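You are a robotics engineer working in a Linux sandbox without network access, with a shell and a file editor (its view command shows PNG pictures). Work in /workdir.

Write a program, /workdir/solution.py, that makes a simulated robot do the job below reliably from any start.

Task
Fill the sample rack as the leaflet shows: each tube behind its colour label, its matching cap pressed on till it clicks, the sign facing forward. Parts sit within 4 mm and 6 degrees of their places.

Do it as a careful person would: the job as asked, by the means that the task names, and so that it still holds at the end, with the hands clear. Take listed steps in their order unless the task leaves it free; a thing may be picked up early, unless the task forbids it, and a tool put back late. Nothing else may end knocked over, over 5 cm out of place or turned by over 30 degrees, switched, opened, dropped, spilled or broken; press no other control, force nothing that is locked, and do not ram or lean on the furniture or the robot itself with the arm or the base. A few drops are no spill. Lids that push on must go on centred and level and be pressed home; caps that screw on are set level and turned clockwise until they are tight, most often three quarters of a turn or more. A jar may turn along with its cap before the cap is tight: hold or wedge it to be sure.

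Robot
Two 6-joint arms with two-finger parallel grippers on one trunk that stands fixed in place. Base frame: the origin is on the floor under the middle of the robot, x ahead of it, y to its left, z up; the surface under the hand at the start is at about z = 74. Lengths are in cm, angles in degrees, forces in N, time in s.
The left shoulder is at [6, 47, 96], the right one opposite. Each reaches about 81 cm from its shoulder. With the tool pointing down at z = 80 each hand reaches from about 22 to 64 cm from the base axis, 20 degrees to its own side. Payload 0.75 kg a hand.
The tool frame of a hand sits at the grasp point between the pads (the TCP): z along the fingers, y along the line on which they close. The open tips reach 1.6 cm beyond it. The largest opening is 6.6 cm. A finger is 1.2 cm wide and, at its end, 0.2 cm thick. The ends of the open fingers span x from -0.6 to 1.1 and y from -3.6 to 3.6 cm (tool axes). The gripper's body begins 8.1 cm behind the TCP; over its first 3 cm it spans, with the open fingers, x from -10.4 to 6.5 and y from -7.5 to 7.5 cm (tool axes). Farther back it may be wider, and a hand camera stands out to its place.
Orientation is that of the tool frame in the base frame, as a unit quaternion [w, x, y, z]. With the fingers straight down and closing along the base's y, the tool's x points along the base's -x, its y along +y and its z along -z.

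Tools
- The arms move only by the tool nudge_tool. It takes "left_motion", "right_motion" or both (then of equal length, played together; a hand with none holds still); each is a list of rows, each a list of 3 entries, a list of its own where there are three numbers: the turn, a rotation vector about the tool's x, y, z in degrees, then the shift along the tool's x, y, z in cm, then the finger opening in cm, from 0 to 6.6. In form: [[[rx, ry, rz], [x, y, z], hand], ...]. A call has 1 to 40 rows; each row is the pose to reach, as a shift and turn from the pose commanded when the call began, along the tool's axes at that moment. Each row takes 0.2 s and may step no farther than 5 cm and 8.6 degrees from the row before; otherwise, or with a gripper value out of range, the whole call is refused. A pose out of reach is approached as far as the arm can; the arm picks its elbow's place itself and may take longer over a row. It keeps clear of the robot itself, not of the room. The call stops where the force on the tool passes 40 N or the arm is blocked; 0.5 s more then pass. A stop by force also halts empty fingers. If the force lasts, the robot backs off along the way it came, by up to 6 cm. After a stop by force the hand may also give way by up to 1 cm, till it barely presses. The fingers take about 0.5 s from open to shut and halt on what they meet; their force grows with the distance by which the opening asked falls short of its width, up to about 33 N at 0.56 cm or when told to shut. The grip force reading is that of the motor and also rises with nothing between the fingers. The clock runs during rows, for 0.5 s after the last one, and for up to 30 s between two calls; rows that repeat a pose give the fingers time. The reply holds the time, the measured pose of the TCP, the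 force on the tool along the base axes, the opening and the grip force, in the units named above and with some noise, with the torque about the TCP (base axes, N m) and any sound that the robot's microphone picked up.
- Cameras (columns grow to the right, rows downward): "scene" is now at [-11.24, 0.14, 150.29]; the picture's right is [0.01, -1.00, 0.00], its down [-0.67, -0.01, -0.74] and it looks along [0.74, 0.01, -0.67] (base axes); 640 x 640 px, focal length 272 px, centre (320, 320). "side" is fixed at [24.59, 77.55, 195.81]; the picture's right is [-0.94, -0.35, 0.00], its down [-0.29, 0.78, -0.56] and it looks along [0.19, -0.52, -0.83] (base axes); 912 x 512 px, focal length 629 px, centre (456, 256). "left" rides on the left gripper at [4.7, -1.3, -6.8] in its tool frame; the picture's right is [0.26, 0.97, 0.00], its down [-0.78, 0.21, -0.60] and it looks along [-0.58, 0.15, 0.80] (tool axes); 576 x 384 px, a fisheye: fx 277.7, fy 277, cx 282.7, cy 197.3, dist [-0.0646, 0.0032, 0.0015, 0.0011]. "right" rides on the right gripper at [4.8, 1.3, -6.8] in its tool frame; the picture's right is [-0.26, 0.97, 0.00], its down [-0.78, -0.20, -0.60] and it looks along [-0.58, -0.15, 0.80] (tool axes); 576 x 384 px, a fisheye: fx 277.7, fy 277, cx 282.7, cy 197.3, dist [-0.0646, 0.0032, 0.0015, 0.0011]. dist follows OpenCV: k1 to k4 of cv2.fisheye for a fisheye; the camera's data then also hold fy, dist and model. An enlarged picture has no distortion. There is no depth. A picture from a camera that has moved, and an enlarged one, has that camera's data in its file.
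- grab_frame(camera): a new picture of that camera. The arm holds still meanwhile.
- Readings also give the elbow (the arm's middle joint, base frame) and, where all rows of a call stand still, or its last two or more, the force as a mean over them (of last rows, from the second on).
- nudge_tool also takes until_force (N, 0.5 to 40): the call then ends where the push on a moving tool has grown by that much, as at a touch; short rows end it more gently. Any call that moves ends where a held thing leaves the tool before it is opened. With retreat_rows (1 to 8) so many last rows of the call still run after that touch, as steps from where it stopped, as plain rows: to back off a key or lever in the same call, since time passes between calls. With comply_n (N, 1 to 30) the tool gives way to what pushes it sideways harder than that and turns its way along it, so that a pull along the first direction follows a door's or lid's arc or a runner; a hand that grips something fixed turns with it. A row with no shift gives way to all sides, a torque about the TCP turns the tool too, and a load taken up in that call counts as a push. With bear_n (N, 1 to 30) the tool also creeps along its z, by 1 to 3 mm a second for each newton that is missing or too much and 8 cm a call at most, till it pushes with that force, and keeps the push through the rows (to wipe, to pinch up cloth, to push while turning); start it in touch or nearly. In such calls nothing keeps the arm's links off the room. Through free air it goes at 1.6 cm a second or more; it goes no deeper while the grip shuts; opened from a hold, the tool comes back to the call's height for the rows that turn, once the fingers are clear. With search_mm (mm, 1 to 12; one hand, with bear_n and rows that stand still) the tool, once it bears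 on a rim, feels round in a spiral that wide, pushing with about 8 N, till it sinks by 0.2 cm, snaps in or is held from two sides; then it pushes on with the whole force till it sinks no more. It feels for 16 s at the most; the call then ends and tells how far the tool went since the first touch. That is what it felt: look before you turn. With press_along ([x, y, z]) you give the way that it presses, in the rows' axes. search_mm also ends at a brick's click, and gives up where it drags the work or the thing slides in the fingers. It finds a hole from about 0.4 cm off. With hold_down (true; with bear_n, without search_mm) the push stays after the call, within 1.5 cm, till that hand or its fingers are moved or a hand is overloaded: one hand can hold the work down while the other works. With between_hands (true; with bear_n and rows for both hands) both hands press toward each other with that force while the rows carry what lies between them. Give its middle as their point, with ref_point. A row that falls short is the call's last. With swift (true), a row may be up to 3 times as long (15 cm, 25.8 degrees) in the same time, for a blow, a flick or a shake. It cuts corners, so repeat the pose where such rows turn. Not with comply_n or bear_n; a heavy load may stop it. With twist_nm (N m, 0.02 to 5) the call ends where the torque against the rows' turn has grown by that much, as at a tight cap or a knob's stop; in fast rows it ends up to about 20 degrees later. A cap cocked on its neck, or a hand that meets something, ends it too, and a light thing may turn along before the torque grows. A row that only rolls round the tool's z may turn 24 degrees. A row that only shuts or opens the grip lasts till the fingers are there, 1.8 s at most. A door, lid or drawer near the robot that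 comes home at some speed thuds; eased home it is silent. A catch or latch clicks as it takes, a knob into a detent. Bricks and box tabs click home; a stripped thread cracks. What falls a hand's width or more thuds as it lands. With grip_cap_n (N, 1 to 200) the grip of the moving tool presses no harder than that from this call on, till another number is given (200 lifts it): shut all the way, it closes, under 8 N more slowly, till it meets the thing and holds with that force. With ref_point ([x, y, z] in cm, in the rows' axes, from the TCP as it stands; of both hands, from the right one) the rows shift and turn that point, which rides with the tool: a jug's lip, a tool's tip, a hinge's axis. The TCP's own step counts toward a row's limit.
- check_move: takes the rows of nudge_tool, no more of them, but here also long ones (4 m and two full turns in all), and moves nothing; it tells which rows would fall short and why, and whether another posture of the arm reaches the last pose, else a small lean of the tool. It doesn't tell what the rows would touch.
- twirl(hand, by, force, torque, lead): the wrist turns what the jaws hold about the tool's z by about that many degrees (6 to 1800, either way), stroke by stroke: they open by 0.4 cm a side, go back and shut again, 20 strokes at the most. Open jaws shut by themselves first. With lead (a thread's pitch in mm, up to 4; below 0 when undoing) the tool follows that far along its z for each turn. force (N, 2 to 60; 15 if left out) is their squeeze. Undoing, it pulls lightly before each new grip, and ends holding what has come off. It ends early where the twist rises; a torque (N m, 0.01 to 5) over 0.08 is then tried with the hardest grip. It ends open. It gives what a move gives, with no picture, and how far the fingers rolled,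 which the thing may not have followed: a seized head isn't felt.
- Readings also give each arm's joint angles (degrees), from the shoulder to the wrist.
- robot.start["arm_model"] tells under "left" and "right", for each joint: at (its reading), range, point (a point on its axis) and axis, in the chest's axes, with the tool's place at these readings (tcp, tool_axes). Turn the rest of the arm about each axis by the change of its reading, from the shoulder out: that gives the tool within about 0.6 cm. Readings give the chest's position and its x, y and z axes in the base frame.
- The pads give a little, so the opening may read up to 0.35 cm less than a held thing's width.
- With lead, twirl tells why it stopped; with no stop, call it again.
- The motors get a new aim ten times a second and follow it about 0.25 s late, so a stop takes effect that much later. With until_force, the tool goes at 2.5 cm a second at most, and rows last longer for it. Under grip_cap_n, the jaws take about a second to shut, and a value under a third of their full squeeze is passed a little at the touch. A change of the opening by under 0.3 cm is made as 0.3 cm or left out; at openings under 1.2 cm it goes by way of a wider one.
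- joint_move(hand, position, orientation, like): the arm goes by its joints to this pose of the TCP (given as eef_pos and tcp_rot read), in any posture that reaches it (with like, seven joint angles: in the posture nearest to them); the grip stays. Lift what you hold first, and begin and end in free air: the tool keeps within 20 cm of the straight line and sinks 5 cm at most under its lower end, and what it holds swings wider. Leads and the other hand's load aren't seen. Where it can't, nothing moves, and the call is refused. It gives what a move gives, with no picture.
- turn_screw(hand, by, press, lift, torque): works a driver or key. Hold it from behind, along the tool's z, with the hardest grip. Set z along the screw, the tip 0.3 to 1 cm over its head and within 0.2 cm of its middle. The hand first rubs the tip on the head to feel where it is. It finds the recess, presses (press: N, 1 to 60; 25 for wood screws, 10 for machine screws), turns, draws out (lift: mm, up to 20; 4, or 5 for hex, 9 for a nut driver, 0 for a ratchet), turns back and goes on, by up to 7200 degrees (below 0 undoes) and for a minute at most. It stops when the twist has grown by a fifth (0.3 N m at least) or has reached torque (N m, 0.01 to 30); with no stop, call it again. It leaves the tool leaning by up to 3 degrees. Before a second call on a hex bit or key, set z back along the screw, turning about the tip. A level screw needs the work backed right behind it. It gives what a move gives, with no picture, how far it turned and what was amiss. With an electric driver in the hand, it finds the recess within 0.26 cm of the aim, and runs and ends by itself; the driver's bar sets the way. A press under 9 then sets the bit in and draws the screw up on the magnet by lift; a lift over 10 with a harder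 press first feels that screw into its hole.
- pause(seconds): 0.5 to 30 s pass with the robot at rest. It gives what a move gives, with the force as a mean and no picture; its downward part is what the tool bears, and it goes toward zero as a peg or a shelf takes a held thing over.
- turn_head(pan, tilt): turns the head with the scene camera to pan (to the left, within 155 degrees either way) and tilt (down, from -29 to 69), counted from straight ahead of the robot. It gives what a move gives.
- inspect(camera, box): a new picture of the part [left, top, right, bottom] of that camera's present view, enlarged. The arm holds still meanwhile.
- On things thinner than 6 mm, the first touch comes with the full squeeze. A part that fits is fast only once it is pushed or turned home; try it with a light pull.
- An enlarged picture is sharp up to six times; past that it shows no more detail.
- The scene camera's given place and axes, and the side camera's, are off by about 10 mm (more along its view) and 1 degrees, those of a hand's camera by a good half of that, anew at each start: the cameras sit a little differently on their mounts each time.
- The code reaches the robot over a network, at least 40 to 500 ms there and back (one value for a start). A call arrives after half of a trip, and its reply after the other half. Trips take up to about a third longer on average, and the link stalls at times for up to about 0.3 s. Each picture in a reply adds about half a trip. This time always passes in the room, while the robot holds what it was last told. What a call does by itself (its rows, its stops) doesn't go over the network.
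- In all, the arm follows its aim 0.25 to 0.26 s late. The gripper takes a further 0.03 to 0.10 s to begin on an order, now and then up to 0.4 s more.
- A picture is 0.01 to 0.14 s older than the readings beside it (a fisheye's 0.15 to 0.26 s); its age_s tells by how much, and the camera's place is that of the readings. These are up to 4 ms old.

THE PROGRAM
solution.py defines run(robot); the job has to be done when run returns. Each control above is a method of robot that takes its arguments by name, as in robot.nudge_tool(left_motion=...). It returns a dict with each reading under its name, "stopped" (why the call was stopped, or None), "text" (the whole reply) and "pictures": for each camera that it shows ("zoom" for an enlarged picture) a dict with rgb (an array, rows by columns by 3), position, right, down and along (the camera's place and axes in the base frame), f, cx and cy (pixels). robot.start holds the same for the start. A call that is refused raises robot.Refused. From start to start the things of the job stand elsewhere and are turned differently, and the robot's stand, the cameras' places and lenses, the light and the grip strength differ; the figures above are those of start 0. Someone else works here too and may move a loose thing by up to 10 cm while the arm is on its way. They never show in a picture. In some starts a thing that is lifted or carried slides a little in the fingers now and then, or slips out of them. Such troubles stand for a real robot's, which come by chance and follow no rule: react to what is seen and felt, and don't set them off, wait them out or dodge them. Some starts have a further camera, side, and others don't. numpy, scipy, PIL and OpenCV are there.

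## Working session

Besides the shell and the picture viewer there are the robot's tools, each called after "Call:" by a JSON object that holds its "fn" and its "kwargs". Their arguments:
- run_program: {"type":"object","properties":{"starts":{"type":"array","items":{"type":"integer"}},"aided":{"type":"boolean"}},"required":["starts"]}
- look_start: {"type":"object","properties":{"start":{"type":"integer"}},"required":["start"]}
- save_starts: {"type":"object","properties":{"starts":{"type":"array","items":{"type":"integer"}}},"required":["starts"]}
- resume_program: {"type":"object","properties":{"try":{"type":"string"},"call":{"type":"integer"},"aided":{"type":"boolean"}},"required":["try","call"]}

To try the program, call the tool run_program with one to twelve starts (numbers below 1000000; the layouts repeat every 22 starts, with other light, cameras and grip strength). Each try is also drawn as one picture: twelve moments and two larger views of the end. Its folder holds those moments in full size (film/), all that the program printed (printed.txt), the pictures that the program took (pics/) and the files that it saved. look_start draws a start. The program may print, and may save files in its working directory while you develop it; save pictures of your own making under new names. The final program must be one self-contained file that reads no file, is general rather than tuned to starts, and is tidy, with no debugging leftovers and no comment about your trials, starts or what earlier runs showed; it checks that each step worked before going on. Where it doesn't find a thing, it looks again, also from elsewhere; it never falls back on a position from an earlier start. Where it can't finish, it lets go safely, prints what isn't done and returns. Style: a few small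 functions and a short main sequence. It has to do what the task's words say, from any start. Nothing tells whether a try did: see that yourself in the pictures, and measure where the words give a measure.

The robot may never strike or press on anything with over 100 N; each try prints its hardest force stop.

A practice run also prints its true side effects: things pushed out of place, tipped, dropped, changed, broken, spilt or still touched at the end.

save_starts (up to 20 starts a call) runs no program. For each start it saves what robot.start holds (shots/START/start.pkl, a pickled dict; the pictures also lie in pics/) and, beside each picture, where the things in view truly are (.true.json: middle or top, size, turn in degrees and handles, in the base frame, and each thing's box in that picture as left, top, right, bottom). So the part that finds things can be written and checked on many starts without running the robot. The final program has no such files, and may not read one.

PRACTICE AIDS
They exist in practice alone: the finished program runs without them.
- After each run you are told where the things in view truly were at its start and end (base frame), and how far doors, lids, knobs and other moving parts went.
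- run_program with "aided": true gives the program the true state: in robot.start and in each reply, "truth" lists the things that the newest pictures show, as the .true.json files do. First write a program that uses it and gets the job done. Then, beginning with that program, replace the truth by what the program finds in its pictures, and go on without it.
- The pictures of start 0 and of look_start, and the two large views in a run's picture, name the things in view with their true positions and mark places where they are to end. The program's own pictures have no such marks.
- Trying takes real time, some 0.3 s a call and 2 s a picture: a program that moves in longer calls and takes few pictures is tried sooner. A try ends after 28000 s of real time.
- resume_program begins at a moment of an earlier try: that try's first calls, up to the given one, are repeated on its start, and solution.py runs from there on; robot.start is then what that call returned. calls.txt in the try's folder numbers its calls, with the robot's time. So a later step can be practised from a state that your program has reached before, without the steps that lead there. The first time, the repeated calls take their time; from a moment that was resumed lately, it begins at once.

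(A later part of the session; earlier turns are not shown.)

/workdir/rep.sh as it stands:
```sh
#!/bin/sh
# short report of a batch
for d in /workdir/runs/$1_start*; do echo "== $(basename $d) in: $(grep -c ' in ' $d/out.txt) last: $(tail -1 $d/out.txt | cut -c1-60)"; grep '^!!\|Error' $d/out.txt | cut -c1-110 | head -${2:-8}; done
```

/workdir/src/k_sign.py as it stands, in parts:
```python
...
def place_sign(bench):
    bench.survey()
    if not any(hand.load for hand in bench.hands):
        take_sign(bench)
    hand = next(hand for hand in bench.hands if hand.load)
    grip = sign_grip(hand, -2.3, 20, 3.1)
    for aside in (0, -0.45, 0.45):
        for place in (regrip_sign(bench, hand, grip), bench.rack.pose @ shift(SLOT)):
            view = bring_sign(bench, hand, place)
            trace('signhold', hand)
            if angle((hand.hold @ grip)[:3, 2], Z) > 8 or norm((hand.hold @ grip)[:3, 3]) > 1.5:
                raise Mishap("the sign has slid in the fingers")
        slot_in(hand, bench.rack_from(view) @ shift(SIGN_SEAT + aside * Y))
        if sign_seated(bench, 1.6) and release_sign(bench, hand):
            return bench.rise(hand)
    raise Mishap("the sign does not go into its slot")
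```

Call:
{"fn": "resume_program", "kwargs": {"try": "048_start78", "call": 684, "aided": true}}

```text
start 78: the program ran to its end; ended at 1301 s after 78 calls; force stops 0; side effects: none; picture: runs/049_start78/film.png
truly, at the start (base frame, cm): sample rack middle [58.6, -10.9, 79.9], turned -90.0 degrees; black button tube middle [40.2, 22.6, 78.8], turned -100.0 degrees; red button tube middle [43.1, -24.6, 78.8], turned -67.0 degrees; blue button tube middle [62.1, 12.1, 78.8], turned -111.0 degrees; yellow button tube middle [61.0, -41.5, 78.8], turned -122.0 degrees; green button tube middle [59.8, 20.3, 78.8], turned -96.0 degrees; pink button tube middle [54.1, -52.6, 78.8], turned -63.0 degrees; orange button tube middle [53.4, 9.8, 78.8], turned -111.0 degrees; purple button tube middle [64.3, -32.0, 78.8], turned -56.0 degrees; header sign middle [72.8, 17.9, 79.2], turned -129.0 degrees; black tube cap middle [32.8, -25.1, 75.0], turned 143.0 degrees; red tube cap middle [51.6, 26.6, 75.0], turned -4.0 degrees; blue tube cap middle [33.9, -38.3, 75.0], turned 146.0 degrees; yellow tube cap middle [47.2, 4.5, 75.0], turned -56.0 degrees; green tube cap middle [40.6, -30.2, 75.0], turned 57.0 degrees; pink tube cap middle [38.9, 8.5, 75.0], turned -179.0 degrees
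truly, at the end (base frame, cm): sample rack middle [35.5, -1.5, 79.9], turned -89.0 degrees; black button tube middle [30.9, 9.8, 79.8], turned -70.0 degrees; red button tube middle [30.9, 3.2, 79.8], turned -53.0 degrees; blue button tube middle [31.0, -3.1, 79.8], turned -78.0 degrees; yellow button tube middle [31.0, -9.8, 79.8], turned -102.0 degrees; green button tube middle [37.3, 6.6, 83.0], turned -70.0 degrees; pink button tube middle [37.3, 0.1, 83.0], turned -33.0 degrees; orange button tube middle [37.4, -6.4, 83.0], turned -114.0 degrees; purple button tube middle [37.6, -12.9, 83.0], turned -32.0 degrees; header sign middle [41.8, -1.4, 88.7], turned -89.0 degrees; black tube cap middle [30.9, 9.8, 84.4], turned 83.0 degrees; red tube cap middle [30.9, 3.2, 84.4], turned -14.0 degrees; blue tube cap middle [31.0, -3.1, 84.4], turned -124.0 degrees; yellow tube cap middle [31.0, -9.8, 84.4], turned -72.0 degrees; green tube cap middle [37.3, 6.6, 87.6], turned 16.0 degrees; pink tube cap middle [37.3, 0.1, 87.6], turned 109.0 degrees
```

```bash
cd /workdir && d=$(ls -d runs/*_start78 | tail -1); echo $d; cut -c1-190 $d/out.txt | head -60
```

```text
runs/049_start78
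#0 == place_sign play [0.13 -0.08 -0.08 0.25] [0.36 -0.17 -0.10 0.22]
#3 tipping left 0 -10 30 44
#7 sign [72.31 19.59 79.41] yaw -127.8 lean 0.2 sup 1.00 [72.8, 17.9, 79.2] -129.0 0
#8 tip [-0.17 0.13 -0.57] [21.1, -6.5, -3.7] w 6.58 [72.8, 17.9, 79.2] -129.0 0  
#9 tip [-0.07 0.22 -0.08] [-21.4, 10.2, 2.1] w 6.58 [72.8, 17.9, 79.2] -129.0 0  
#10 tip [-0.06 0.00 -0.15] [19.6, -8.8, -5.4] w 4.8 [72.1, 18.5, 79.4] -129.0 11  
#11 tip [0.01 -0.01 0.41] [-6.6, 2.3, -5.0] w 3.19 [71.5, 19.0, 79.6] -129.0 20  
#12 tip [-0.03 0.14 0.04] [-22.1, 8.9, 2.5] w 1.8 [70.3, 20.0, 79.6] -129.0 35  
#13 tip [-0.08 0.23 -0.09] [-22.7, 10.9, 2.1] w 0.4 [70.1, 20.1, 79.6] -129.0 30  
#14 tip [-0.28 0.09 -0.63] [23.8, -10.4, -4.5] w 0.4 [68.9, 20.8, 81.2] -129.0 29  
#21 sign [41.94 33.82 95.52] yaw -90.0 lean 0.4 sup 0.77 [42.7, 32.9, 95.6] -91.0 0
#23 stood [-0.16 0.05 -0.17] [0.7, -0.9, 8.0] w 0.4 [42.6, 33.2, 78.7] -91.0 0  
#27 regrip [0.03 0.11 0.01] [2.4, -0.3, 7.8] w 0.4 [42.6, 33.2, 78.7] -91.0 0  
#32 sign [41.64 34.82 92.86] yaw -90.0 lean 24.1 sup 0.76 [42.5, 33.9, 92.9] -91.0 25
#32 signhold [-2.30 0.00 8.92] lean 44.0
!! #32 the sign has slid in the fingers
#39 == place_sign play [0.13 -0.08 -0.08 0.25] [0.36 -0.17 -0.10 0.22]
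#46 sign [41.95 33.89 95.07] yaw -90.1 lean 1.8 sup 0.76 [42.7, 33.0, 95.2] -91.0 2
#48 stood [0.04 0.01 -0.17] [2.2, 1.0, 5.4] w 0.4 [42.8, 33.1, 78.8] -91.0 0  
#52 regrip [0.09 0.01 -0.06] [-8.4, 1.9, 2.6] w 0.4 [42.9, 33.1, 78.8] -91.0 0  
#56 sign [41.96 34.02 95.52] yaw -90.1 lean 0.4 sup 0.66 [42.7, 33.2, 95.6] -91.0 0
#56 signhold [-1.09 0.00 6.71] lean 19.6
#60 sign [41.71 -0.77 95.61] yaw -88.4 lean 0.8 sup 0.84 [41.9, -1.4, 95.7] -89.0 1
#60 signhold [-1.27 -0.00 6.64] lean 19.7
#60 rack [35.32 -0.89 73.98] yaw -88.1 lean 0.2 sup 0.94
#64 hover [14.00 -4.98 -0.71 0.78 0.20 3.77] true [0.30 -0.85 3.55] 14 -90.0 [35.5, -1.5, 79.9] -89.0 [-3.0, 4.2, 1.6]  
#65 in [0.15 -0.47 0.00 0.09 -0.06 0.25] true [0.01 0.05 0.15] 1 -89.0 [35.5, -1.5, 79.9] -89.0 [-12.4, 15.2, -1.6]  
#66 rack [35.30 -0.90 74.02] yaw -88.1 lean 0.2 sup 0.82
#66 sign [41.70 -0.70 88.83] yaw -88.1 lean 1.3 sup 0.76 [41.9, -1.4, 88.9] -89.0 1
#66 miss [-0.00 1.26 0.00 -0.10 0.00 0.09] 4.53
#71 rack [35.30 -0.90 74.01] yaw -88.1 lean 0.2 sup 0.82
#71 sign [41.70 -0.68 88.61] yaw -88.1 lean 0.2 sup 0.72 [41.8, -1.4, 88.7] -89.0 0
#71 miss [-0.00 0.11 0.00 -0.03 0.00 -0.14] 4.8
#73 == check_all play [0.18 0.26 -0.35 0.26] [0.36 -0.17 -0.10 0.22]
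#75 seated green cap [0.09 -0.04 0.06] sup 0.89 ([37.3, 6.6, 87.6], 0)
#75 seated pink cap [0.01 -0.06 0.03] sup 0.86 ([37.3, 0.1, 87.6], 0)
#75 seated orange cap [-0.01 -0.08 0.05] sup 1.00 None
#75 seated purple cap [0.04 -0.12 0.05] sup 0.86 None
#75 seated black cap [0.01 -0.04 -0.03] sup 0.77 ([30.9, 9.8, 84.4], 0)
#75 seated red cap [-0.05 -0.10 0.00] sup 0.97 ([30.9, 3.2, 84.4], 0)
#75 seated blue cap [0.00 0.07 0.00] sup 0.94 ([31.0, -3.1, 84.4], 0)
#75 seated yellow cap [-0.02 -0.09 0.04] sup 0.83 ([31.0, -9.8, 84.4], 0)
#78 rack [35.31 -0.90 74.02] yaw -88.1 lean 0.2 sup 0.83
#78 sign [41.69 -0.68 88.60] yaw -88.1 lean 0.2 sup 0.96 [41.8, -1.4, 88.7] -89.0 0
#78 miss [0.00 0.06 0.00 -0.03 0.00 -0.15] 4.68
!! #78 The rack is filled.
```

```bash
cd /workdir && sed -i 's/sign_grip(hand, -2.3, 20, 3.1)/sign_grip(hand, -2.8, 20, 3.1)/' src/k_sign.py && ./mk.sh dev/tr.py && rm -rf src_050 && cp -r src src_050
```

```text
(no output)
```

Call:
{"fn": "run_program", "kwargs": {"starts": [82,83,84,85,86,87,88,89,90,91,95,97], "aided": true}}

```text
start 82: the program ran to its end; ended at 1383 s after 927 calls; force stops 0; side effects: none; picture: runs/050_start82/film.png
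truly, at the start (base frame, cm): sample rack middle [55.0, -5.9, 79.9], turned 5.0 degrees; black button tube middle [51.1, 41.9, 78.8], turned 155.0 degrees; red button tube middle [59.2, -23.5, 78.8], turned -122.0 degrees; blue button tube middle [37.6, 19.1, 78.8], turned 133.0 degrees; yellow button tube middle [62.1, -29.4, 78.8], turned -95.0 degrees; green button tube middle [55.8, 30.7, 78.8], turned -114.0 degrees; pink button tube middle [63.9, -37.9, 78.8], turned -80.0 degrees; orange button tube middle [44.4, 13.7, 78.8], turned -92.0 degrees; purple button tube middle [64.6, -22.2, 78.8], turned -104.0 degrees; header sign middle [75.6, 18.1, 79.2], turned -103.0 degrees; black tube cap middle [51.8, -26.4, 75.0], turned 95.0 degrees; red tube cap middle [55.2, 20.0, 75.0], turned 28.0 degrees; blue tube cap middle [32.6, -28.8, 75.0], turned 152.0 degrees; yellow tube cap middle [56.1, 8.8, 75.0], turned -127.0 degrees; green tube cap middle [33.0, -12.2, 75.0], turned 56.0 degrees; pink tube cap middle [36.7, 24.3, 75.0], turned -88.0 degrees
truly, at the end (base frame, cm): sample rack middle [35.5, -1.7, 79.9], turned -89.0 degrees; black button tube middle [30.9, 9.6, 79.8], turned 158.0 degrees; red button tube middle [30.9, 3.1, 79.8], turned -75.0 degrees; blue button tube middle [31.0, -3.4, 79.8], turned 170.0 degrees; yellow button tube middle [31.1, -9.9, 79.8], turned -77.0 degrees; green button tube middle [37.2, 6.5, 83.0], turned -106.0 degrees; pink button tube middle [37.4, 0.0, 83.0], turned -56.0 degrees; orange button tube middle [37.5, -6.6, 83.0], turned -113.0 degrees; purple button tube middle [37.7, -13.1, 83.0], turned -120.0 degrees; header sign middle [41.9, -1.5, 88.7], turned -89.0 degrees; black tube cap middle [30.9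, 9.6, 84.4], turned 86.0 degrees; red tube cap middle [30.9, 3.1, 84.4], turned 8.0 degrees; blue tube cap middle [31.0, -3.4, 84.4], turned 133.0 degrees; yellow tube cap middle [31.1, -9.9, 84.4], turned 137.0 degrees; green tube cap middle [37.2, 6.5, 87.6], turned 168.0 degrees; pink tube cap middle [37.4, 0.0, 87.6], turned 65.0 degrees

start 83: the program ran to its end; ended at 1096 s after 725 calls; force stops 0; side effects: none; picture: runs/050_start83/film.png
truly, at the start (base frame, cm): sample rack middle [58.6, -10.2, 79.9], turned -87.0 degrees; black button tube middle [64.3, 28.5, 78.8], turned -153.0 degrees; red button tube middle [56.1, -29.7, 78.8], turned -88.0 degrees; blue button tube middle [63.0, 9.7, 78.8], turned 66.0 degrees; yellow button tube middle [64.8, -35.7, 78.8], turned -64.0 degrees; green button tube middle [59.1, 18.6, 78.8], turned -75.0 degrees; pink button tube middle [55.7, -44.9, 78.8], turned -98.0 degrees; orange button tube middle [53.1, 13.0, 78.8], turned 40.0 degrees; purple button tube middle [56.4, -38.8, 78.8], turned -123.0 degrees; header sign middle [74.6, 16.9, 79.2], turned -102.0 degrees; black tube cap middle [36.4, -34.2, 75.0], turned 108.0 degrees; red tube cap middle [36.9, 22.9, 75.0], turned -31.0 degrees; blue tube cap middle [32.9, -47.4, 75.0], turned -172.0 degrees; yellow tube cap middle [39.9, 7.1, 75.0], turned -74.0 degrees; green tube cap middle [43.9, -21.0, 75.0], turned 94.0 degrees; pink tube cap middle [44.6, 15.4, 75.0], turned -43.0 degrees
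truly, at the end (base frame, cm): sample rack middle [35.8, -1.3, 79.9], turned -86.0 degrees; black button tube middle [30.5, 9.7, 79.8], turned -132.0 degrees; red button tube middle [30.9, 3.2, 79.8], turned -75.0 degrees; blue button tube middle [31.4, -3.3, 79.8], turned 96.0 degrees; yellow button tube middle [31.8, -9.8, 79.8], turned -40.0 degrees; green button tube middle [37.2, 6.9, 83.0], turned -31.0 degrees; pink button tube middle [37.5, 0.4, 83.0], turned -97.0 degrees; orange button tube middle [38.0, -6.1, 83.0], turned 91.0 degrees; purple button tube middle [38.6, -12.6, 83.0], turned -98.0 degrees; header sign middle [42.0, -0.8, 88.7], turned -86.0 degrees; black tube cap middle [30.5, 9.7, 84.4], turned -161.0 degrees; red tube cap middle [30.9, 3.2, 84.4], turned -72.0 degrees; blue tube cap middle [31.4, -3.3, 84.4], turned 139.0 degrees; yellow tube cap middle [31.8, -9.8, 84.4], turned 36.0 degrees; green tube cap middle [37.2, 6.9, 87.6], turned 145.0 degrees; pink tube cap middle [37.5, 0.4, 87.6], turned 156.0 degrees

start 84: the program ran to its end; ended at 1562 s after 919 calls; force stops 0; side effects: none; picture: runs/050_start84/film.png
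truly, at the start (base frame, cm): sample rack middle [63.7, -10.8, 79.9], turned -79.0 degrees; black button tube middle [60.2, 25.2, 78.8], turned -97.0 degrees; red button tube middle [47.3, -21.5, 78.8], turned -85.0 degrees; blue button tube middle [45.0, 5.3, 78.8], turned -113.0 degrees; yellow button tube middle [64.0, -34.6, 78.8], turned -88.0 degrees; green button tube middle [58.7, 10.5, 78.8], turned -110.0 degrees; pink button tube middle [53.8, -49.6, 78.8], turned -116.0 degrees; orange button tube middle [50.5, -1.6, 78.8], turned -71.0 degrees; purple button tube middle [64.5, -39.7, 78.8], turned -128.0 degrees; header sign middle [70.4, 20.1, 79.2], turned -126.0 degrees; black tube cap middle [39.9, -28.8, 75.0], turned 73.0 degrees; red tube cap middle [52.7, 11.5, 75.0], turned 51.0 degrees; blue tube cap middle [55.8, -37.4, 75.0], turned 178.0 degrees; yellow tube cap middle [36.7, 4.6, 75.0], turned -66.0 degrees; green tube cap middle [49.8, -34.8, 75.0], turned 41.0 degrees; pink tube cap middle [33.3, 11.4, 75.0], turned -90.0 degrees
truly, at the end (base frame, cm): sample rack middle [36.3, -1.1, 79.9], turned -90.0 degrees; black button tube middle [31.9, 10.2, 79.8], turned -82.0 degrees; red button tube middle [31.8, 3.8, 79.8], turned -52.0 degrees; blue button tube middle [31.8, -2.6, 79.8], turned -76.0 degrees; yellow button tube middle [31.7, -9.2, 79.8], turned -66.0 degrees; green button tube middle [38.3, 7.1, 83.0], turned -169.0 degrees; pink button tube middle [38.2, 0.5, 83.0], turned -67.0 degrees; orange button tube middle [38.2, -6.0, 83.0], turned -77.0 degrees; purple button tube middle [38.2, -12.6, 83.0], turned -165.0 degrees; header sign middle [42.6, -1.0, 88.7], turned -90.0 degrees; black tube cap middle [31.9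, 10.2, 84.4], turned 23.0 degrees; red tube cap middle [31.8, 3.8, 84.4], turned 92.0 degrees; blue tube cap middle [31.8, -2.6, 84.4], turned -163.0 degrees; yellow tube cap middle [31.7, -9.2, 84.4], turned 176.0 degrees; green tube cap middle [38.3, 7.1, 87.6], turned 122.0 degrees; pink tube cap middle [38.2, 0.5, 87.6], turned 27.0 degrees

start 85: the program ran to its end; ended at 1338 s after 806 calls; force stops 0; side effects: none; picture: runs/050_start85/film.png
truly, at the start (base frame, cm): sample rack middle [53.7, -1.3, 79.9], turned -88.0 degrees; black button tube middle [65.3, 37.8, 78.8], turned -74.0 degrees; red button tube middle [42.0, -13.3, 78.8], turned -108.0 degrees; blue button tube middle [49.9, 26.4, 78.8], turned -68.0 degrees; yellow button tube middle [52.6, -32.8, 78.8], turned 135.0 degrees; green button tube middle [62.2, 24.7, 78.8], turned -76.0 degrees; pink button tube middle [59.1, -35.6, 78.8], turned -93.0 degrees; orange button tube middle [66.2, 11.0, 78.8], turned -108.0 degrees; purple button tube middle [54.2, -20.8, 78.8], turned -60.0 degrees; header sign middle [74.3, 30.1, 79.2], turned -118.0 degrees; black tube cap middle [41.1, -27.8, 75.0], turned 75.0 degrees; red tube cap middle [34.8, 32.7, 75.0], turned -13.0 degrees; blue tube cap middle [53.7, -43.8, 75.0], turned 167.0 degrees; yellow tube cap middle [35.1, 10.4, 75.0], turned -120.0 degrees; green tube cap middle [45.1, -21.6, 75.0], turned 68.0 degrees; pink tube cap middle [45.9, 18.6, 75.0], turned -166.0 degrees
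truly, at the end (base frame, cm): sample rack middle [36.2, -2.1, 79.9], turned -89.0 degrees; black button tube middle [31.6, 9.2, 79.8], turned -78.0 degrees; red button tube middle [31.7, 2.7, 79.8], turned 147.0 degrees; blue button tube middle [31.7, -3.6, 79.8], turned -56.0 degrees; yellow button tube middle [31.8, -10.3, 79.8], turned 156.0 degrees; green button tube middle [38.1, 6.1, 83.0], turned -58.0 degrees; pink button tube middle [38.0, -0.4, 83.0], turned -69.0 degrees; orange button tube middle [38.1, -6.9, 83.0], turned -87.0 degrees; purple button tube middle [38.3, -13.5, 83.0], turned -75.0 degrees; header sign middle [42.5, -1.9, 88.7], turned -89.0 degrees; black tube cap middle [31.6, 9.2, 84.4], turned 25.0 degrees; red tube cap middle [31.7, 2.7, 84.4], turned 16.0 degrees; blue tube cap middle [31.7, -3.6, 84.4], turned -163.0 degrees; yellow tube cap middle [31.8, -10.3, 84.4], turned -80.0 degrees; green tube cap middle [38.1, 6.1, 87.6], turned -3.0 degrees; pink tube cap middle [38.0, -0.4, 87.6], turned -146.0 degrees

start 86: the program ran to its end; ended at 368 s after 262 calls; force stops 0; side effects: bt black cap is still touched; picture: runs/050_start86/film.png
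truly, at the start (base frame, cm): sample rack middle [56.1, 3.0, 79.9], turned 5.0 degrees; black button tube middle [56.5, 43.9, 78.8], turned -61.0 degrees; red button tube middle [60.2, -16.8, 78.8], turned -83.0 degrees; blue button tube middle [39.6, 21.4, 78.8], turned -134.0 degrees; yellow button tube middle [59.2, -27.3, 78.8], turned -120.0 degrees; green button tube middle [51.1, 33.7, 78.8], turned 44.0 degrees; pink button tube middle [56.1, -33.8, 78.8], turned -91.0 degrees; orange button tube middle [46.9, 15.1, 78.8], turned -107.0 degrees; purple button tube middle [51.9, -17.6, 78.8], turned 116.0 degrees; header sign middle [61.2, 26.1, 79.2], turned -75.0 degrees; black tube cap middle [34.9, -16.2, 75.0], turned 84.0 degrees; red tube cap middle [51.3, 25.8, 75.0], turned 0.0 degrees; blue tube cap middle [34.9, -40.6, 75.0], turned 168.0 degrees; yellow tube cap middle [36.3, 11.1, 75.0], turned -125.0 degrees; green tube cap middle [41.9, -22.9, 75.0], turned 104.0 degrees; pink tube cap middle [39.0, 28.5, 75.0], turned -64.0 degrees
truly, at the end (base frame, cm): sample rack middle [41.6, -3.2, 79.9], turned -48.0 degrees; black button tube middle [56.5, 43.9, 78.8], turned -61.0 degrees; red button tube middle [60.2, -16.8, 78.8], turned -83.0 degrees; blue button tube middle [39.6, 21.4, 78.8], turned -134.0 degrees; yellow button tube middle [59.2, -27.3, 78.8], turned -120.0 degrees; green button tube middle [51.1, 33.7, 78.8], turned 44.0 degrees; pink button tube middle [56.1, -33.8, 78.8], turned -91.0 degrees; orange button tube middle [35.7, 41.6, 78.8], turned 3.0 degrees; purple button tube middle [48.2, -45.9, 78.8], turned 85.0 degrees; header sign middle [61.2, 26.1, 79.2], turned -75.0 degrees; black tube cap middle [34.6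, -16.3, 89.3], turned 84.0 degrees; red tube cap middle [51.3, 25.8, 75.0], turned 0.0 degrees; blue tube cap middle [34.9, -40.6, 75.0], turned 168.0 degrees; yellow tube cap middle [40.7, 51.4, 75.0], turned -175.0 degrees; green tube cap middle [37.9, -51.5, 75.0], turned 24.0 degrees; pink tube cap middle [39.0, 28.5, 75.0], turned -64.0 degrees
Not done: green tube, pink tube, orange tube, purple tube, black tube, red tube, blue tube, yellow tube, green cap, pink cap, orange cap, purple cap, black cap, red cap, blue cap, yellow cap, sign

start 87: the program did not end by itself; ended at 53 s after 30 calls; force stops 0; side effects: none; picture: runs/050_start87/film.png
truly, at the start (base frame, cm): sample rack middle [57.6, 9.7, 79.9], turned -85.0 degrees; black button tube middle [53.2, 51.2, 78.8], turned -83.0 degrees; red button tube middle [61.3, -15.3, 78.8], turned -61.0 degrees; blue button tube middle [51.2, 37.8, 78.8], turned -59.0 degrees; yellow button tube middle [64.1, -27.5, 78.8], turned -77.0 degrees; green button tube middle [53.5, 43.2, 78.8], turned -92.0 degrees; pink button tube middle [64.0, -21.5, 78.8], turned -115.0 degrees; orange button tube middle [42.2, 24.0, 78.8], turned 123.0 degrees; purple button tube middle [40.4, -4.1, 78.8], turned -93.0 degrees; header sign middle [62.8, 39.8, 79.2], turned -112.0 degrees; black tube cap middle [33.0, -10.2, 75.0], turned 134.0 degrees; red tube cap middle [36.0, 36.0, 75.0], turned 61.0 degrees; blue tube cap middle [48.7, -34.6, 75.0], turned 170.0 degrees; yellow tube cap middle [51.8, 31.7, 75.0], turned -17.0 degrees; green tube cap middle [44.0, -14.9, 75.0], turned 53.0 degrees; pink tube cap middle [42.6, 35.4, 75.0], turned -47.0 degrees
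truly, at the end (base frame, cm): sample rack middle [57.6, 9.7, 79.9], turned -85.0 degrees; black button tube middle [53.2, 51.2, 78.8], turned -83.0 degrees; red button tube middle [61.3, -15.3, 78.8], turned -61.0 degrees; blue button tube middle [51.2, 37.8, 78.8], turned -59.0 degrees; yellow button tube middle [64.1, -27.5, 78.8], turned -77.0 degrees; green button tube middle [53.5, 43.2, 78.8], turned -92.0 degrees; pink button tube middle [64.0, -21.5, 78.8], turned -115.0 degrees; orange button tube middle [42.2, 24.0, 78.8], turned 123.0 degrees; purple button tube middle [40.4, -4.1, 78.8], turned -93.0 degrees; header sign middle [62.8, 39.8, 79.2], turned -112.0 degrees; black tube cap middle [33.0, -10.2, 75.0], turned 134.0 degrees; red tube cap middle [36.0, 36.0, 75.0], turned 61.0 degrees; blue tube cap middle [48.7, -34.6, 75.0], turned 170.0 degrees; yellow tube cap middle [51.8, 31.7, 75.0], turned -17.0 degrees; green tube cap middle [44.0, -14.9, 75.0], turned 53.0 degrees; pink tube cap middle [42.6, 35.4, 75.0], turned -47.0 degrees

start 88: the program ran to its end; ended at 394 s after 248 calls; force stops 0; side effects: bt black cap is still touched; picture: runs/050_start88/film.png
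truly, at the start (base frame, cm): sample rack middle [62.8, 12.1, 79.9], turned -89.0 degrees; black button tube middle [54.6, 50.3, 78.8], turned -45.0 degrees; red button tube middle [58.9, -15.2, 78.8], turned -67.0 degrees; blue button tube middle [43.3, 25.5, 78.8], turned -112.0 degrees; yellow button tube middle [61.2, -24.4, 78.8], turned -121.0 degrees; green button tube middle [61.0, 32.2, 78.8], turned -62.0 degrees; pink button tube middle [50.3, -30.8, 78.8], turned -87.0 degrees; orange button tube middle [50.6, 18.1, 78.8], turned -106.0 degrees; purple button tube middle [51.7, -20.2, 78.8], turned -67.0 degrees; header sign middle [69.6, 41.2, 79.2], turned -59.0 degrees; black tube cap middle [33.7, -10.8, 75.0], turned 140.0 degrees; red tube cap middle [53.0, 39.3, 75.0], turned -5.0 degrees; blue tube cap middle [54.1, -36.6, 75.0], turned -163.0 degrees; yellow tube cap middle [49.8, 28.9, 75.0], turned -116.0 degrees; green tube cap middle [44.4, -10.3, 75.0], turned -124.0 degrees; pink tube cap middle [37.5, 32.1, 75.0], turned -45.0 degrees
truly, at the end (base frame, cm): sample rack middle [49.3, 11.5, 79.9], turned -97.0 degrees; black button tube middle [54.6, 50.3, 78.8], turned -45.0 degrees; red button tube middle [58.9, -15.2, 78.8], turned -67.0 degrees; blue button tube middle [44.3, 37.2, 78.8], turned -92.0 degrees; yellow button tube middle [61.2, -24.4, 78.8], turned -121.0 degrees; green button tube middle [61.0, 32.2, 78.8], turned -62.0 degrees; pink button tube middle [50.3, -30.8, 78.8], turned -87.0 degrees; orange button tube middle [44.8, 51.2, 78.8], turned -76.0 degrees; purple button tube middle [51.7, -20.2, 78.8], turned -67.0 degrees; header sign middle [69.6, 41.2, 79.2], turned -59.0 degrees; black tube cap middle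 [33.3, -10.8, 89.0], turned 140.0 degrees; red tube cap middle [53.0, 39.3, 75.0], turned -5.0 degrees; blue tube cap middle [54.1, -36.6, 75.0], turned -163.0 degrees; yellow tube cap middle [30.2, 26.1, 75.0], turned -94.0 degrees; green tube cap middle [37.3, -32.0, 75.0], turned -76.0 degrees; pink tube cap middle [37.5, 32.1, 75.0], turned -45.0 degrees
Not done: green tube, pink tube, orange tube, purple tube, black tube, red tube, blue tube, yellow tube, green cap, pink cap, orange cap, purple cap, black cap, red cap, blue cap, yellow cap, sign

start 89: the program ran to its end; ended at 1241 s after 855 calls; force stops 0; side effects: none; picture: runs/050_start89/film.png
truly, at the start (base frame, cm): sample rack middle [62.4, 6.0, 79.9], turned 6.0 degrees; black button tube middle [58.9, 35.0, 78.8], turned -91.0 degrees; red button tube middle [53.6, -18.2, 78.8], turned 65.0 degrees; blue button tube middle [51.4, 26.6, 78.8], turned -124.0 degrees; yellow button tube middle [63.4, -24.9, 78.8], turned -62.0 degrees; green button tube middle [61.0, 28.4, 78.8], turned -84.0 degrees; pink button tube middle [59.6, -39.1, 78.8], turned -111.0 degrees; orange button tube middle [52.9, 20.9, 78.8], turned -63.0 degrees; purple button tube middle [52.2, -31.5, 78.8], turned -112.0 degrees; header sign middle [68.6, 32.2, 79.2], turned -79.0 degrees; black tube cap middle [35.9, -23.9, 75.0], turned 125.0 degrees; red tube cap middle [51.3, 33.6, 75.0], turned -43.0 degrees; blue tube cap middle [37.6, -40.9, 75.0], turned 122.0 degrees; yellow tube cap middle [34.5, 12.2, 75.0], turned -77.0 degrees; green tube cap middle [32.8, -10.3, 75.0], turned 106.0 degrees; pink tube cap middle [43.6, 23.8, 75.0], turned -61.0 degrees
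truly, at the end (base frame, cm): sample rack middle [37.5, -0.2, 79.9], turned -89.0 degrees; black button tube middle [32.9, 11.1, 79.8], turned -90.0 degrees; red button tube middle [32.8, 4.7, 79.8], turned 45.0 degrees; blue button tube middle [33.0, -1.9, 79.8], turned -100.0 degrees; yellow button tube middle [33.1, -8.3, 79.8], turned -51.0 degrees; green button tube middle [39.1, 8.0, 83.0], turned -57.0 degrees; pink button tube middle [39.4, 1.5, 83.0], turned -87.0 degrees; orange button tube middle [39.4, -5.1, 83.0], turned -44.0 degrees; purple button tube middle [39.7, -11.6, 83.0], turned -122.0 degrees; header sign middle [68.6, 32.2, 79.2], turned -79.0 degrees; black tube cap middle [35.9, -23.9, 75.0], turned 125.0 degrees; red tube cap middle [51.3, 33.6, 75.0], turned -43.0 degrees; blue tube cap middle [37.6, -40.9, 75.0], turned 122.0 degrees; yellow tube cap middle [32.6, 37.0, 75.0], turned -47.0 degrees; green tube cap middle [39.1, 8.0, 87.6], turned 46.0 degrees; pink tube cap middle [39.4, 1.5, 87.6], turned -57.0 degrees
Not done: black cap, red cap, blue cap, yellow cap, sign

start 90: the program ran to its end; ended at 1412 s after 908 calls; force stops 0; side effects: none; picture: runs/050_start90/film.png
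truly, at the start (base frame, cm): sample rack middle [58.0, 10.0, 79.9], turned -95.0 degrees; black button tube middle [52.2, 49.6, 78.8], turned -55.0 degrees; red button tube middle [41.4, -2.2, 78.8], turned -120.0 degrees; blue button tube middle [52.1, 38.1, 78.8], turned -64.0 degrees; yellow button tube middle [63.0, -13.3, 78.8], turned -127.0 degrees; green button tube middle [51.8, 44.1, 78.8], turned -81.0 degrees; pink button tube middle [58.8, -35.9, 78.8], turned -54.0 degrees; orange button tube middle [51.9, 32.5, 78.8], turned -82.0 degrees; purple button tube middle [54.5, -9.3, 78.8], turned -103.0 degrees; header sign middle [63.1, 41.5, 79.2], turned -60.0 degrees; black tube cap middle [52.7, -16.6, 75.0], turned 122.0 degrees; red tube cap middle [39.1, 44.8, 75.0], turned -167.0 degrees; blue tube cap middle [40.0, -34.3, 75.0], turned -139.0 degrees; yellow tube cap middle [35.2, 21.1, 75.0], turned -66.0 degrees; green tube cap middle [45.4, -9.7, 75.0], turned 57.0 degrees; pink tube cap middle [44.6, 25.0, 75.0], turned -43.0 degrees
truly, at the end (base frame, cm): sample rack middle [35.6, -0.7, 79.9], turned -89.0 degrees; black button tube middle [30.9, 10.5, 79.8], turned -66.0 degrees; red button tube middle [31.0, 4.0, 79.8], turned -122.0 degrees; blue button tube middle [31.0, -2.5, 79.8], turned -54.0 degrees; yellow button tube middle [31.2, -8.9, 79.8], turned -126.0 degrees; green button tube middle [37.4, 7.4, 83.0], turned -143.0 degrees; pink button tube middle [37.5, 1.0, 83.0], turned -33.0 degrees; orange button tube middle [37.6, -5.6, 83.0], turned -149.0 degrees; purple button tube middle [37.8, -12.1, 83.0], turned -94.0 degrees; header sign middle [41.9, -0.6, 88.7], turned -89.0 degrees; black tube cap middle [30.9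, 10.5, 84.4], turned 83.0 degrees; red tube cap middle [31.0, 4.0, 84.4], turned -167.0 degrees; blue tube cap middle [31.0, -2.5, 84.4], turned 167.0 degrees; yellow tube cap middle [31.2, -8.9, 84.4], turned -35.0 degrees; green tube cap middle [37.4, 7.4, 87.6], turned -93.0 degrees; pink tube cap middle [37.5, 1.0, 87.6], turned -43.0 degrees

start 91: the program ran to its end; ended at 1162 s after 777 calls; force stops 0; side effects: none; picture: runs/050_start91/film.png
truly, at the start (base frame, cm): sample rack middle [61.9, -9.2, 79.9], turned -99.0 degrees; black button tube middle [56.8, 30.2, 78.8], turned 147.0 degrees; red button tube middle [46.6, -24.4, 78.8], turned -110.0 degrees; blue button tube middle [61.3, 20.0, 78.8], turned -88.0 degrees; yellow button tube middle [54.5, -31.4, 78.8], turned -88.0 degrees; green button tube middle [53.4, 23.6, 78.8], turned -55.0 degrees; pink button tube middle [52.6, -47.3, 78.8], turned -88.0 degrees; orange button tube middle [62.1, 11.6, 78.8], turned -85.0 degrees; purple button tube middle [63.6, -39.0, 78.8], turned -94.0 degrees; header sign middle [72.8, 18.2, 79.2], turned -76.0 degrees; black tube cap middle [51.6, -40.4, 75.0], turned 111.0 degrees; red tube cap middle [35.4, 12.9, 75.0], turned 21.0 degrees; blue tube cap middle [37.2, -45.8, 75.0], turned -147.0 degrees; yellow tube cap middle [39.2, -0.6, 75.0], turned -73.0 degrees; green tube cap middle [43.9, -32.0, 75.0], turned 60.0 degrees; pink tube cap middle [44.4, 20.4, 75.0], turned -41.0 degrees
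truly, at the end (base frame, cm): sample rack middle [36.9, -2.1, 79.9], turned -90.0 degrees; black button tube middle [32.4, 9.2, 79.8], turned 159.0 degrees; red button tube middle [32.5, 2.7, 79.8], turned 169.0 degrees; blue button tube middle [32.5, -3.8, 79.8], turned -64.0 degrees; yellow button tube middle [32.4, -10.3, 79.8], turned -78.0 degrees; green button tube middle [38.8, 6.1, 83.0], turned -68.0 degrees; pink button tube middle [38.7, -0.5, 83.0], turned -77.0 degrees; orange button tube middle [38.9, -7.0, 83.0], turned -49.0 degrees; purple button tube middle [39.0, -13.5, 83.0], turned -74.0 degrees; header sign middle [43.3, -2.0, 88.7], turned -90.0 degrees; black tube cap middle [32.4, 9.2, 84.4], turned 101.0 degrees; red tube cap middle [32.5, 2.7, 84.4], turned 53.0 degrees; blue tube cap middle [32.5, -3.8, 84.4], turned -46.0 degrees; yellow tube cap middle [32.4, -10.3, 84.4], turned -63.0 degrees; green tube cap middle [38.8, 6.1, 87.6], turned 48.0 degrees; pink tube cap middle [38.7, -0.5, 87.6], turned -20.0 degrees

start 95: the program ran to its end; ended at 152 s after 113 calls; force stops 0; side effects: none; picture: runs/050_start95/film.png
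truly, at the start (base frame, cm): sample rack middle [54.4, -0.1, 79.9], turned -96.0 degrees; black button tube middle [62.2, 27.5, 78.8], turned -89.0 degrees; red button tube middle [65.6, -22.7, 78.8], turned -66.0 degrees; blue button tube middle [59.7, 32.5, 78.8], turned -76.0 degrees; yellow button tube middle [52.1, -36.1, 78.8], turned 3.0 degrees; green button tube middle [53.4, 29.8, 78.8], turned -119.0 degrees; pink button tube middle [65.0, -31.7, 78.8], turned 16.0 degrees; orange button tube middle [61.6, 22.1, 78.8], turned -118.0 degrees; purple button tube middle [52.5, -29.0, 78.8], turned -114.0 degrees; header sign middle [77.7, 27.5, 79.2], turned -111.0 degrees; black tube cap middle [36.4, -24.4, 75.0], turned 117.0 degrees; red tube cap middle [38.5, 28.9, 75.0], turned -15.0 degrees; blue tube cap middle [57.8, -33.6, 75.0], turned -7.0 degrees; yellow tube cap middle [41.0, 16.0, 75.0], turned -83.0 degrees; green tube cap middle [50.2, -23.2, 75.0], turned 107.0 degrees; pink tube cap middle [47.1, 32.7, 75.0], turned -16.0 degrees
truly, at the end (base frame, cm): sample rack middle [54.4, -0.1, 79.9], turned -96.0 degrees; black button tube middle [62.2, 27.5, 78.8], turned -89.0 degrees; red button tube middle [65.6, -22.7, 78.8], turned -66.0 degrees; blue button tube middle [59.7, 32.5, 78.8], turned -76.0 degrees; yellow button tube middle [52.1, -36.1, 78.8], turned 3.0 degrees; green button tube middle [53.4, 29.8, 78.8], turned -119.0 degrees; pink button tube middle [65.0, -31.7, 78.8], turned 16.0 degrees; orange button tube middle [61.6, 22.1, 78.8], turned -118.0 degrees; purple button tube middle [52.5, -29.0, 78.8], turned -114.0 degrees; header sign middle [77.7, 27.5, 79.2], turned -111.0 degrees; black tube cap middle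 [36.4, -24.4, 75.0], turned 117.0 degrees; red tube cap middle [38.5, 28.9, 75.0], turned -15.0 degrees; blue tube cap middle [57.8, -33.6, 75.0], turned -7.0 degrees; yellow tube cap middle [41.0, 16.0, 75.0], turned -83.0 degrees; green tube cap middle [50.2, -23.2, 75.0], turned 107.0 degrees; pink tube cap middle [47.1, 32.7, 75.0], turned -16.0 degrees
Not done: green tube, pink tube, orange tube, purple tube, black tube, red tube, blue tube, yellow tube, green cap, pink cap, orange cap, purple cap, black cap, red cap, blue cap, yellow cap, sign

start 97: the program ran to its end; ended at 1190 s after 773 calls; force stops 0; side effects: none; picture: runs/050_start97/film.png
truly, at the start (base frame, cm): sample rack middle [55.4, 1.4, 79.9], turned -94.0 degrees; black button tube middle [58.3, 38.0, 78.8], turned -128.0 degrees; red button tube middle [61.9, -26.5, 78.8], turned 12.0 degrees; blue button tube middle [60.1, 21.5, 78.8], turned -57.0 degrees; yellow button tube middle [62.3, -38.5, 78.8], turned -72.0 degrees; green button tube middle [66.1, 37.1, 78.8], turned -120.0 degrees; pink button tube middle [59.0, -32.8, 78.8], turned -110.0 degrees; orange button tube middle [43.0, 7.2, 78.8], turned -100.0 degrees; purple button tube middle [56.8, -19.5, 78.8], turned -76.0 degrees; header sign middle [77.4, 23.0, 79.2], turned -127.0 degrees; black tube cap middle [56.1, -26.2, 75.0], turned 62.0 degrees; red tube cap middle [45.7, 35.5, 75.0], turned -39.0 degrees; blue tube cap middle [37.6, -33.8, 75.0], turned 80.0 degrees; yellow tube cap middle [34.0, 12.6, 75.0], turned -91.0 degrees; green tube cap middle [42.3, -10.0, 75.0], turned 47.0 degrees; pink tube cap middle [40.4, 22.3, 75.0], turned -115.0 degrees
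truly, at the end (base frame, cm): sample rack middle [35.6, -4.1, 79.9], turned -92.0 degrees; black button tube middle [31.6, 7.6, 79.8], turned -127.0 degrees; red button tube middle [31.3, 1.0, 79.8], turned 20.0 degrees; blue button tube middle [31.0, -5.5, 79.8], turned -44.0 degrees; yellow button tube middle [30.7, -12.0, 79.8], turned -55.0 degrees; green button tube middle [37.8, 4.1, 83.0], turned -148.0 degrees; pink button tube middle [37.5, -2.5, 83.0], turned -83.0 degrees; orange button tube middle [37.2, -9.0, 83.0], turned -170.0 degrees; purple button tube middle [37.1, -15.5, 83.0], turned -75.0 degrees; header sign middle [42.0, -4.3, 88.7], turned -92.0 degrees; black tube cap middle [31.6, 7.6, 84.4], turned 82.0 degrees; red tube cap middle [31.3, 1.0, 84.4], turned -59.0 degrees; blue tube cap middle [31.0, -5.5, 84.4], turned 60.0 degrees; yellow tube cap middle [30.7, -12.0, 84.4], turned -169.0 degrees; green tube cap middle [37.8, 4.1, 87.6], turned 88.0 degrees; pink tube cap middle [37.5, -2.5, 87.6], turned -94.0 degrees
```

```bash
cd /workdir && ./rep.sh 050; python caps.py 050; grep -h 'miss\|tipping' runs/050_start*/out.txt | cut -c1-80 | paste - - - - | cut -c1-210
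```

```text
== 050_start82 in: 21 last: !! #927 The rack is filled.
!! #524 the pink cap does not go home
!! #927 The rack is filled.
== 050_start83 in: 17 last: !! #725 The rack is filled.
!! #725 The rack is filled.
== 050_start84 in: 17 last: !! #919 The rack is filled.
!! #58 the hands have seen too little of the rack
!! #533 the pink cap has been moved
!! #919 The rack is filled.
== 050_start85 in: 19 last: !! #806 The rack is filled.
!! #233 the pink tube has slid in the fingers
!! #763 the sign has slid in the fingers
!! #806 The rack is filled.
== 050_start86 in: 0 last: !! #262 Not done: green tube, pink tube, orange tube, purple
!! #217 there is no room to set the black cap down
!! #220 there is no room to set the black cap down
!! #223 there is no room to set the black cap down
!! #226 there is no room to set the black cap down
!! #229 there is no room to set the black cap down
!! #232 there is no room to set the black cap down
!! #235 there is no room to set the black cap down
!! #238 there is no room to set the black cap down
== 050_start87 in: 0 last: #13 search 0.9858712715855573
== 050_start88 in: 0 last: !! #248 Not done: green tube, pink tube, orange tube, purple
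!! #218 there is no room to set the black cap down
!! #220 there is no room to set the black cap down
!! #222 there is no room to set the black cap down
!! #224 there is no room to set the black cap down
!! #226 there is no room to set the black cap down
!! #228 there is no room to set the black cap down
!! #230 there is no room to set the black cap down
!! #232 there is no room to set the black cap down
== 050_start89 in: 12 last: !! #855 Not done: black cap, red cap, blue cap, yellow cap, 
!! #58 the hands have seen too little of the rack
!! #195 the pink cap has been moved
!! #753 the rack is not where it was
!! #767 the rack is not where it was
!! #780 the rack is not where it was
!! #794 the rack is not where it was
!! #807 the rack is not where it was
!! #821 the rack is not where it was
== 050_start90 in: 17 last: !! #908 The rack is filled.
!! #53 the hands have seen too little of the rack
!! #106 the hands have seen too little of the rack
!! #908 The rack is filled.
== 050_start91 in: 17 last: !! #777 The rack is filled.
!! #777 The rack is filled.
== 050_start95 in: 0 last: !! #113 Not done: green tube, pink tube, orange tube, purple
!! #12 the left camera does not show the fingers clearly
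!! #25 the left camera does not show the fingers clearly
!! #39 the left camera does not show the fingers clearly
!! #53 the left camera does not show the fingers clearly
!! #67 the left camera does not show the fingers clearly
!! #80 the left camera does not show the fingers clearly
!! #94 the left camera does not show the fingers clearly
!! #108 the left camera does not show the fingers clearly
== 050_start97 in: 17 last: !! #773 The rack is filled.
!! #773 The rack is filled.
64
calls [2.   2.   2.   4.   5.25 7.   7.  ]
hoverx [-0.22 -0.1  -0.05 -0.02  0.03  0.08  0.11]
truex [-0.33 -0.28 -0.14 -0.08 -0.04  0.11  0.38]
inz [-0.19 -0.02  0.05  0.11  0.18  0.79  1.1 ]
presses [0.   0.15 2.   2.   4.   4.   4.  ]
maxtilt [-1.   -1.   -0.25  1.    1.    2.85 14.  ]
050_start82 487 l pink cap 4 7 0.09 -0.04 1.1 0 2 False 20
050_start82 498 l pink cap 4 4 0.05 0.38 0.84 0 14 False 20
050_start82 511 l pink cap 4 6 0.06 -0.33 1.09 0 7 False 20
050_start82 523 l pink cap 4 5 0.11 0.19 0.86 0 8 False 20
#878 tipping left -3 0 35 56	#915 miss [-0.00 0.41 -0.00 -0.10 -0.00 0.10] 4.38	#920 miss [-0.00 0.01 0.00 -0.05 0.00 -0.17] 4.38	#927 miss [-0.00 0.04 0.00 -0.05 0.00 -0.17] 3.67
#679 tipping left -3 0 35 56	#713 miss [-0.00 0.94 -0.00 -0.08 -0.00 -0.10] 4.93	#718 miss [-0.00 -0.06 -0.00 -0.02 -0.00 -0.26] 4.9	#725 miss [-0.00 0.07 0.00 -0.03 -0.00 -0.25] 4.92
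#875 tipping left 0 -10 25 38	#907 miss [0.00 0.35 0.00 -0.09 0.00 -0.03] 4.44	#912 miss [0.00 0.03 0.00 -0.06 0.00 -0.20] 4.91	#919 miss [0.00 -0.20 0.00 -0.02 0.00 -0.24] 4.92
#737 tipping left 0 0 30 44	#794 miss [0.00 0.09 0.00 -0.10 -0.00 0.06] 4.1	#799 miss [0.00 0.24 0.00 -0.10 0.00 -0.22] 4.63	#806 miss [0.00 0.14 0.00 -0.08 0.00 -0.24] 4.26
#860 tipping left 0 20 0 20	#896 miss [-0.00 0.80 0.00 -0.07 0.00 0.12] 3.98	#901 miss [-0.00 0.01 0.00 0.00 -0.00 -0.16] 4.0	#908 miss [-0.00 0.06 0.00 -0.01 -0.00 -0.17] 3.68
#729 tipping left -3 30 25 38	#765 miss [-0.00 0.93 0.00 -0.05 0.00 0.15] 3.56	#770 miss [0.00 0.16 0.00 -0.03 0.00 -0.17] 3.74	#777 miss [0.00 0.11 0.00 -0.02 0.00 -0.18] 3.7
#725 tipping left 3 -20 35 50	#761 miss [0.00 1.22 0.00 -0.05 0.00 0.12] 3.73	#766 miss [0.00 0.09 0.00 0.03 0.00 -0.13] 3.85	#773 miss [0.00 0.05 0.00 0.04 0.00 -0.14] 3.67
```

```bash
cd /workdir && ls && wc -l src/* && ls runs | tail -20
```

```text
__pycache__
a1.py
a2.py
a3.py
a4.py
a5.py
a6.py
a7.py
all_truth.txt
b1.py
b2.py
b3.py
b4.py
b5.py
b6.py
blk.pkl
cal.pkl
cal2.pkl
caps.py
caps2.py
col.pkl
dev
final.sh
final_last.py
fing.pkl
geo.py
geo2.py
ins.py
insr.py
kk.py
m1.py
m10.py
m11.py
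m2.py
m3.py
m4.py
m5.py
m6.py
m7.py
m8.py
m9.py
mk.sh
mont.py
obs.pkl
obs2.pkl
p0.py
p1.py
p2.py
p3.py
p4.py
p5.py
p6.py
p7.py
p8.py
picks.pkl
pics
q1.py
q10.py
q11.py
q12.py
q13.py
q14.py
q15.py
q16.py
q17.py
q18.py
q19.py
q2.py
q20.py
q21.py
q22.py
q23.py
q24.py
q25.py
q26.py
q27.py
q28.py
q29.py
q3.py
q30.py
q31.py
q32.py
q33.py
q34.py
q35.py
q36.py
q37.py
q38.py
q4.py
q5.py
q6.py
q7.py
q8.py
q9.py
r1.py
r2.py
r3.py
r4.py
r5.py
r6.py
r7.py
rep.sh
res.py
runs
shots
slides.py
solution.py
src
src_021
src_022
src_029
src_030
src_036
src_038
src_039
src_050
start0
sups.py
surveys.pkl
v
   71 src/a_geometry.py
  170 src/b_arm.py
  122 src/c_things.py
  152 src/d_view.py
  118 src/e_cameras.py
   54 src/f_find.py
  188 src/g_bench.py
   59 src/h_plan.py
  207 src/i_parts.py
  141 src/j_rack.py
  159 src/k_sign.py
   92 src/z_main.py
 1533 total
047_start70
048_start70
048_start77
048_start78
048_start79
048_start80
048_start81
049_start78
050_start82
050_start83
050_start84
050_start85
050_start86
050_start87
050_start88
050_start89
050_start90
050_start91
050_start95
050_start97
```

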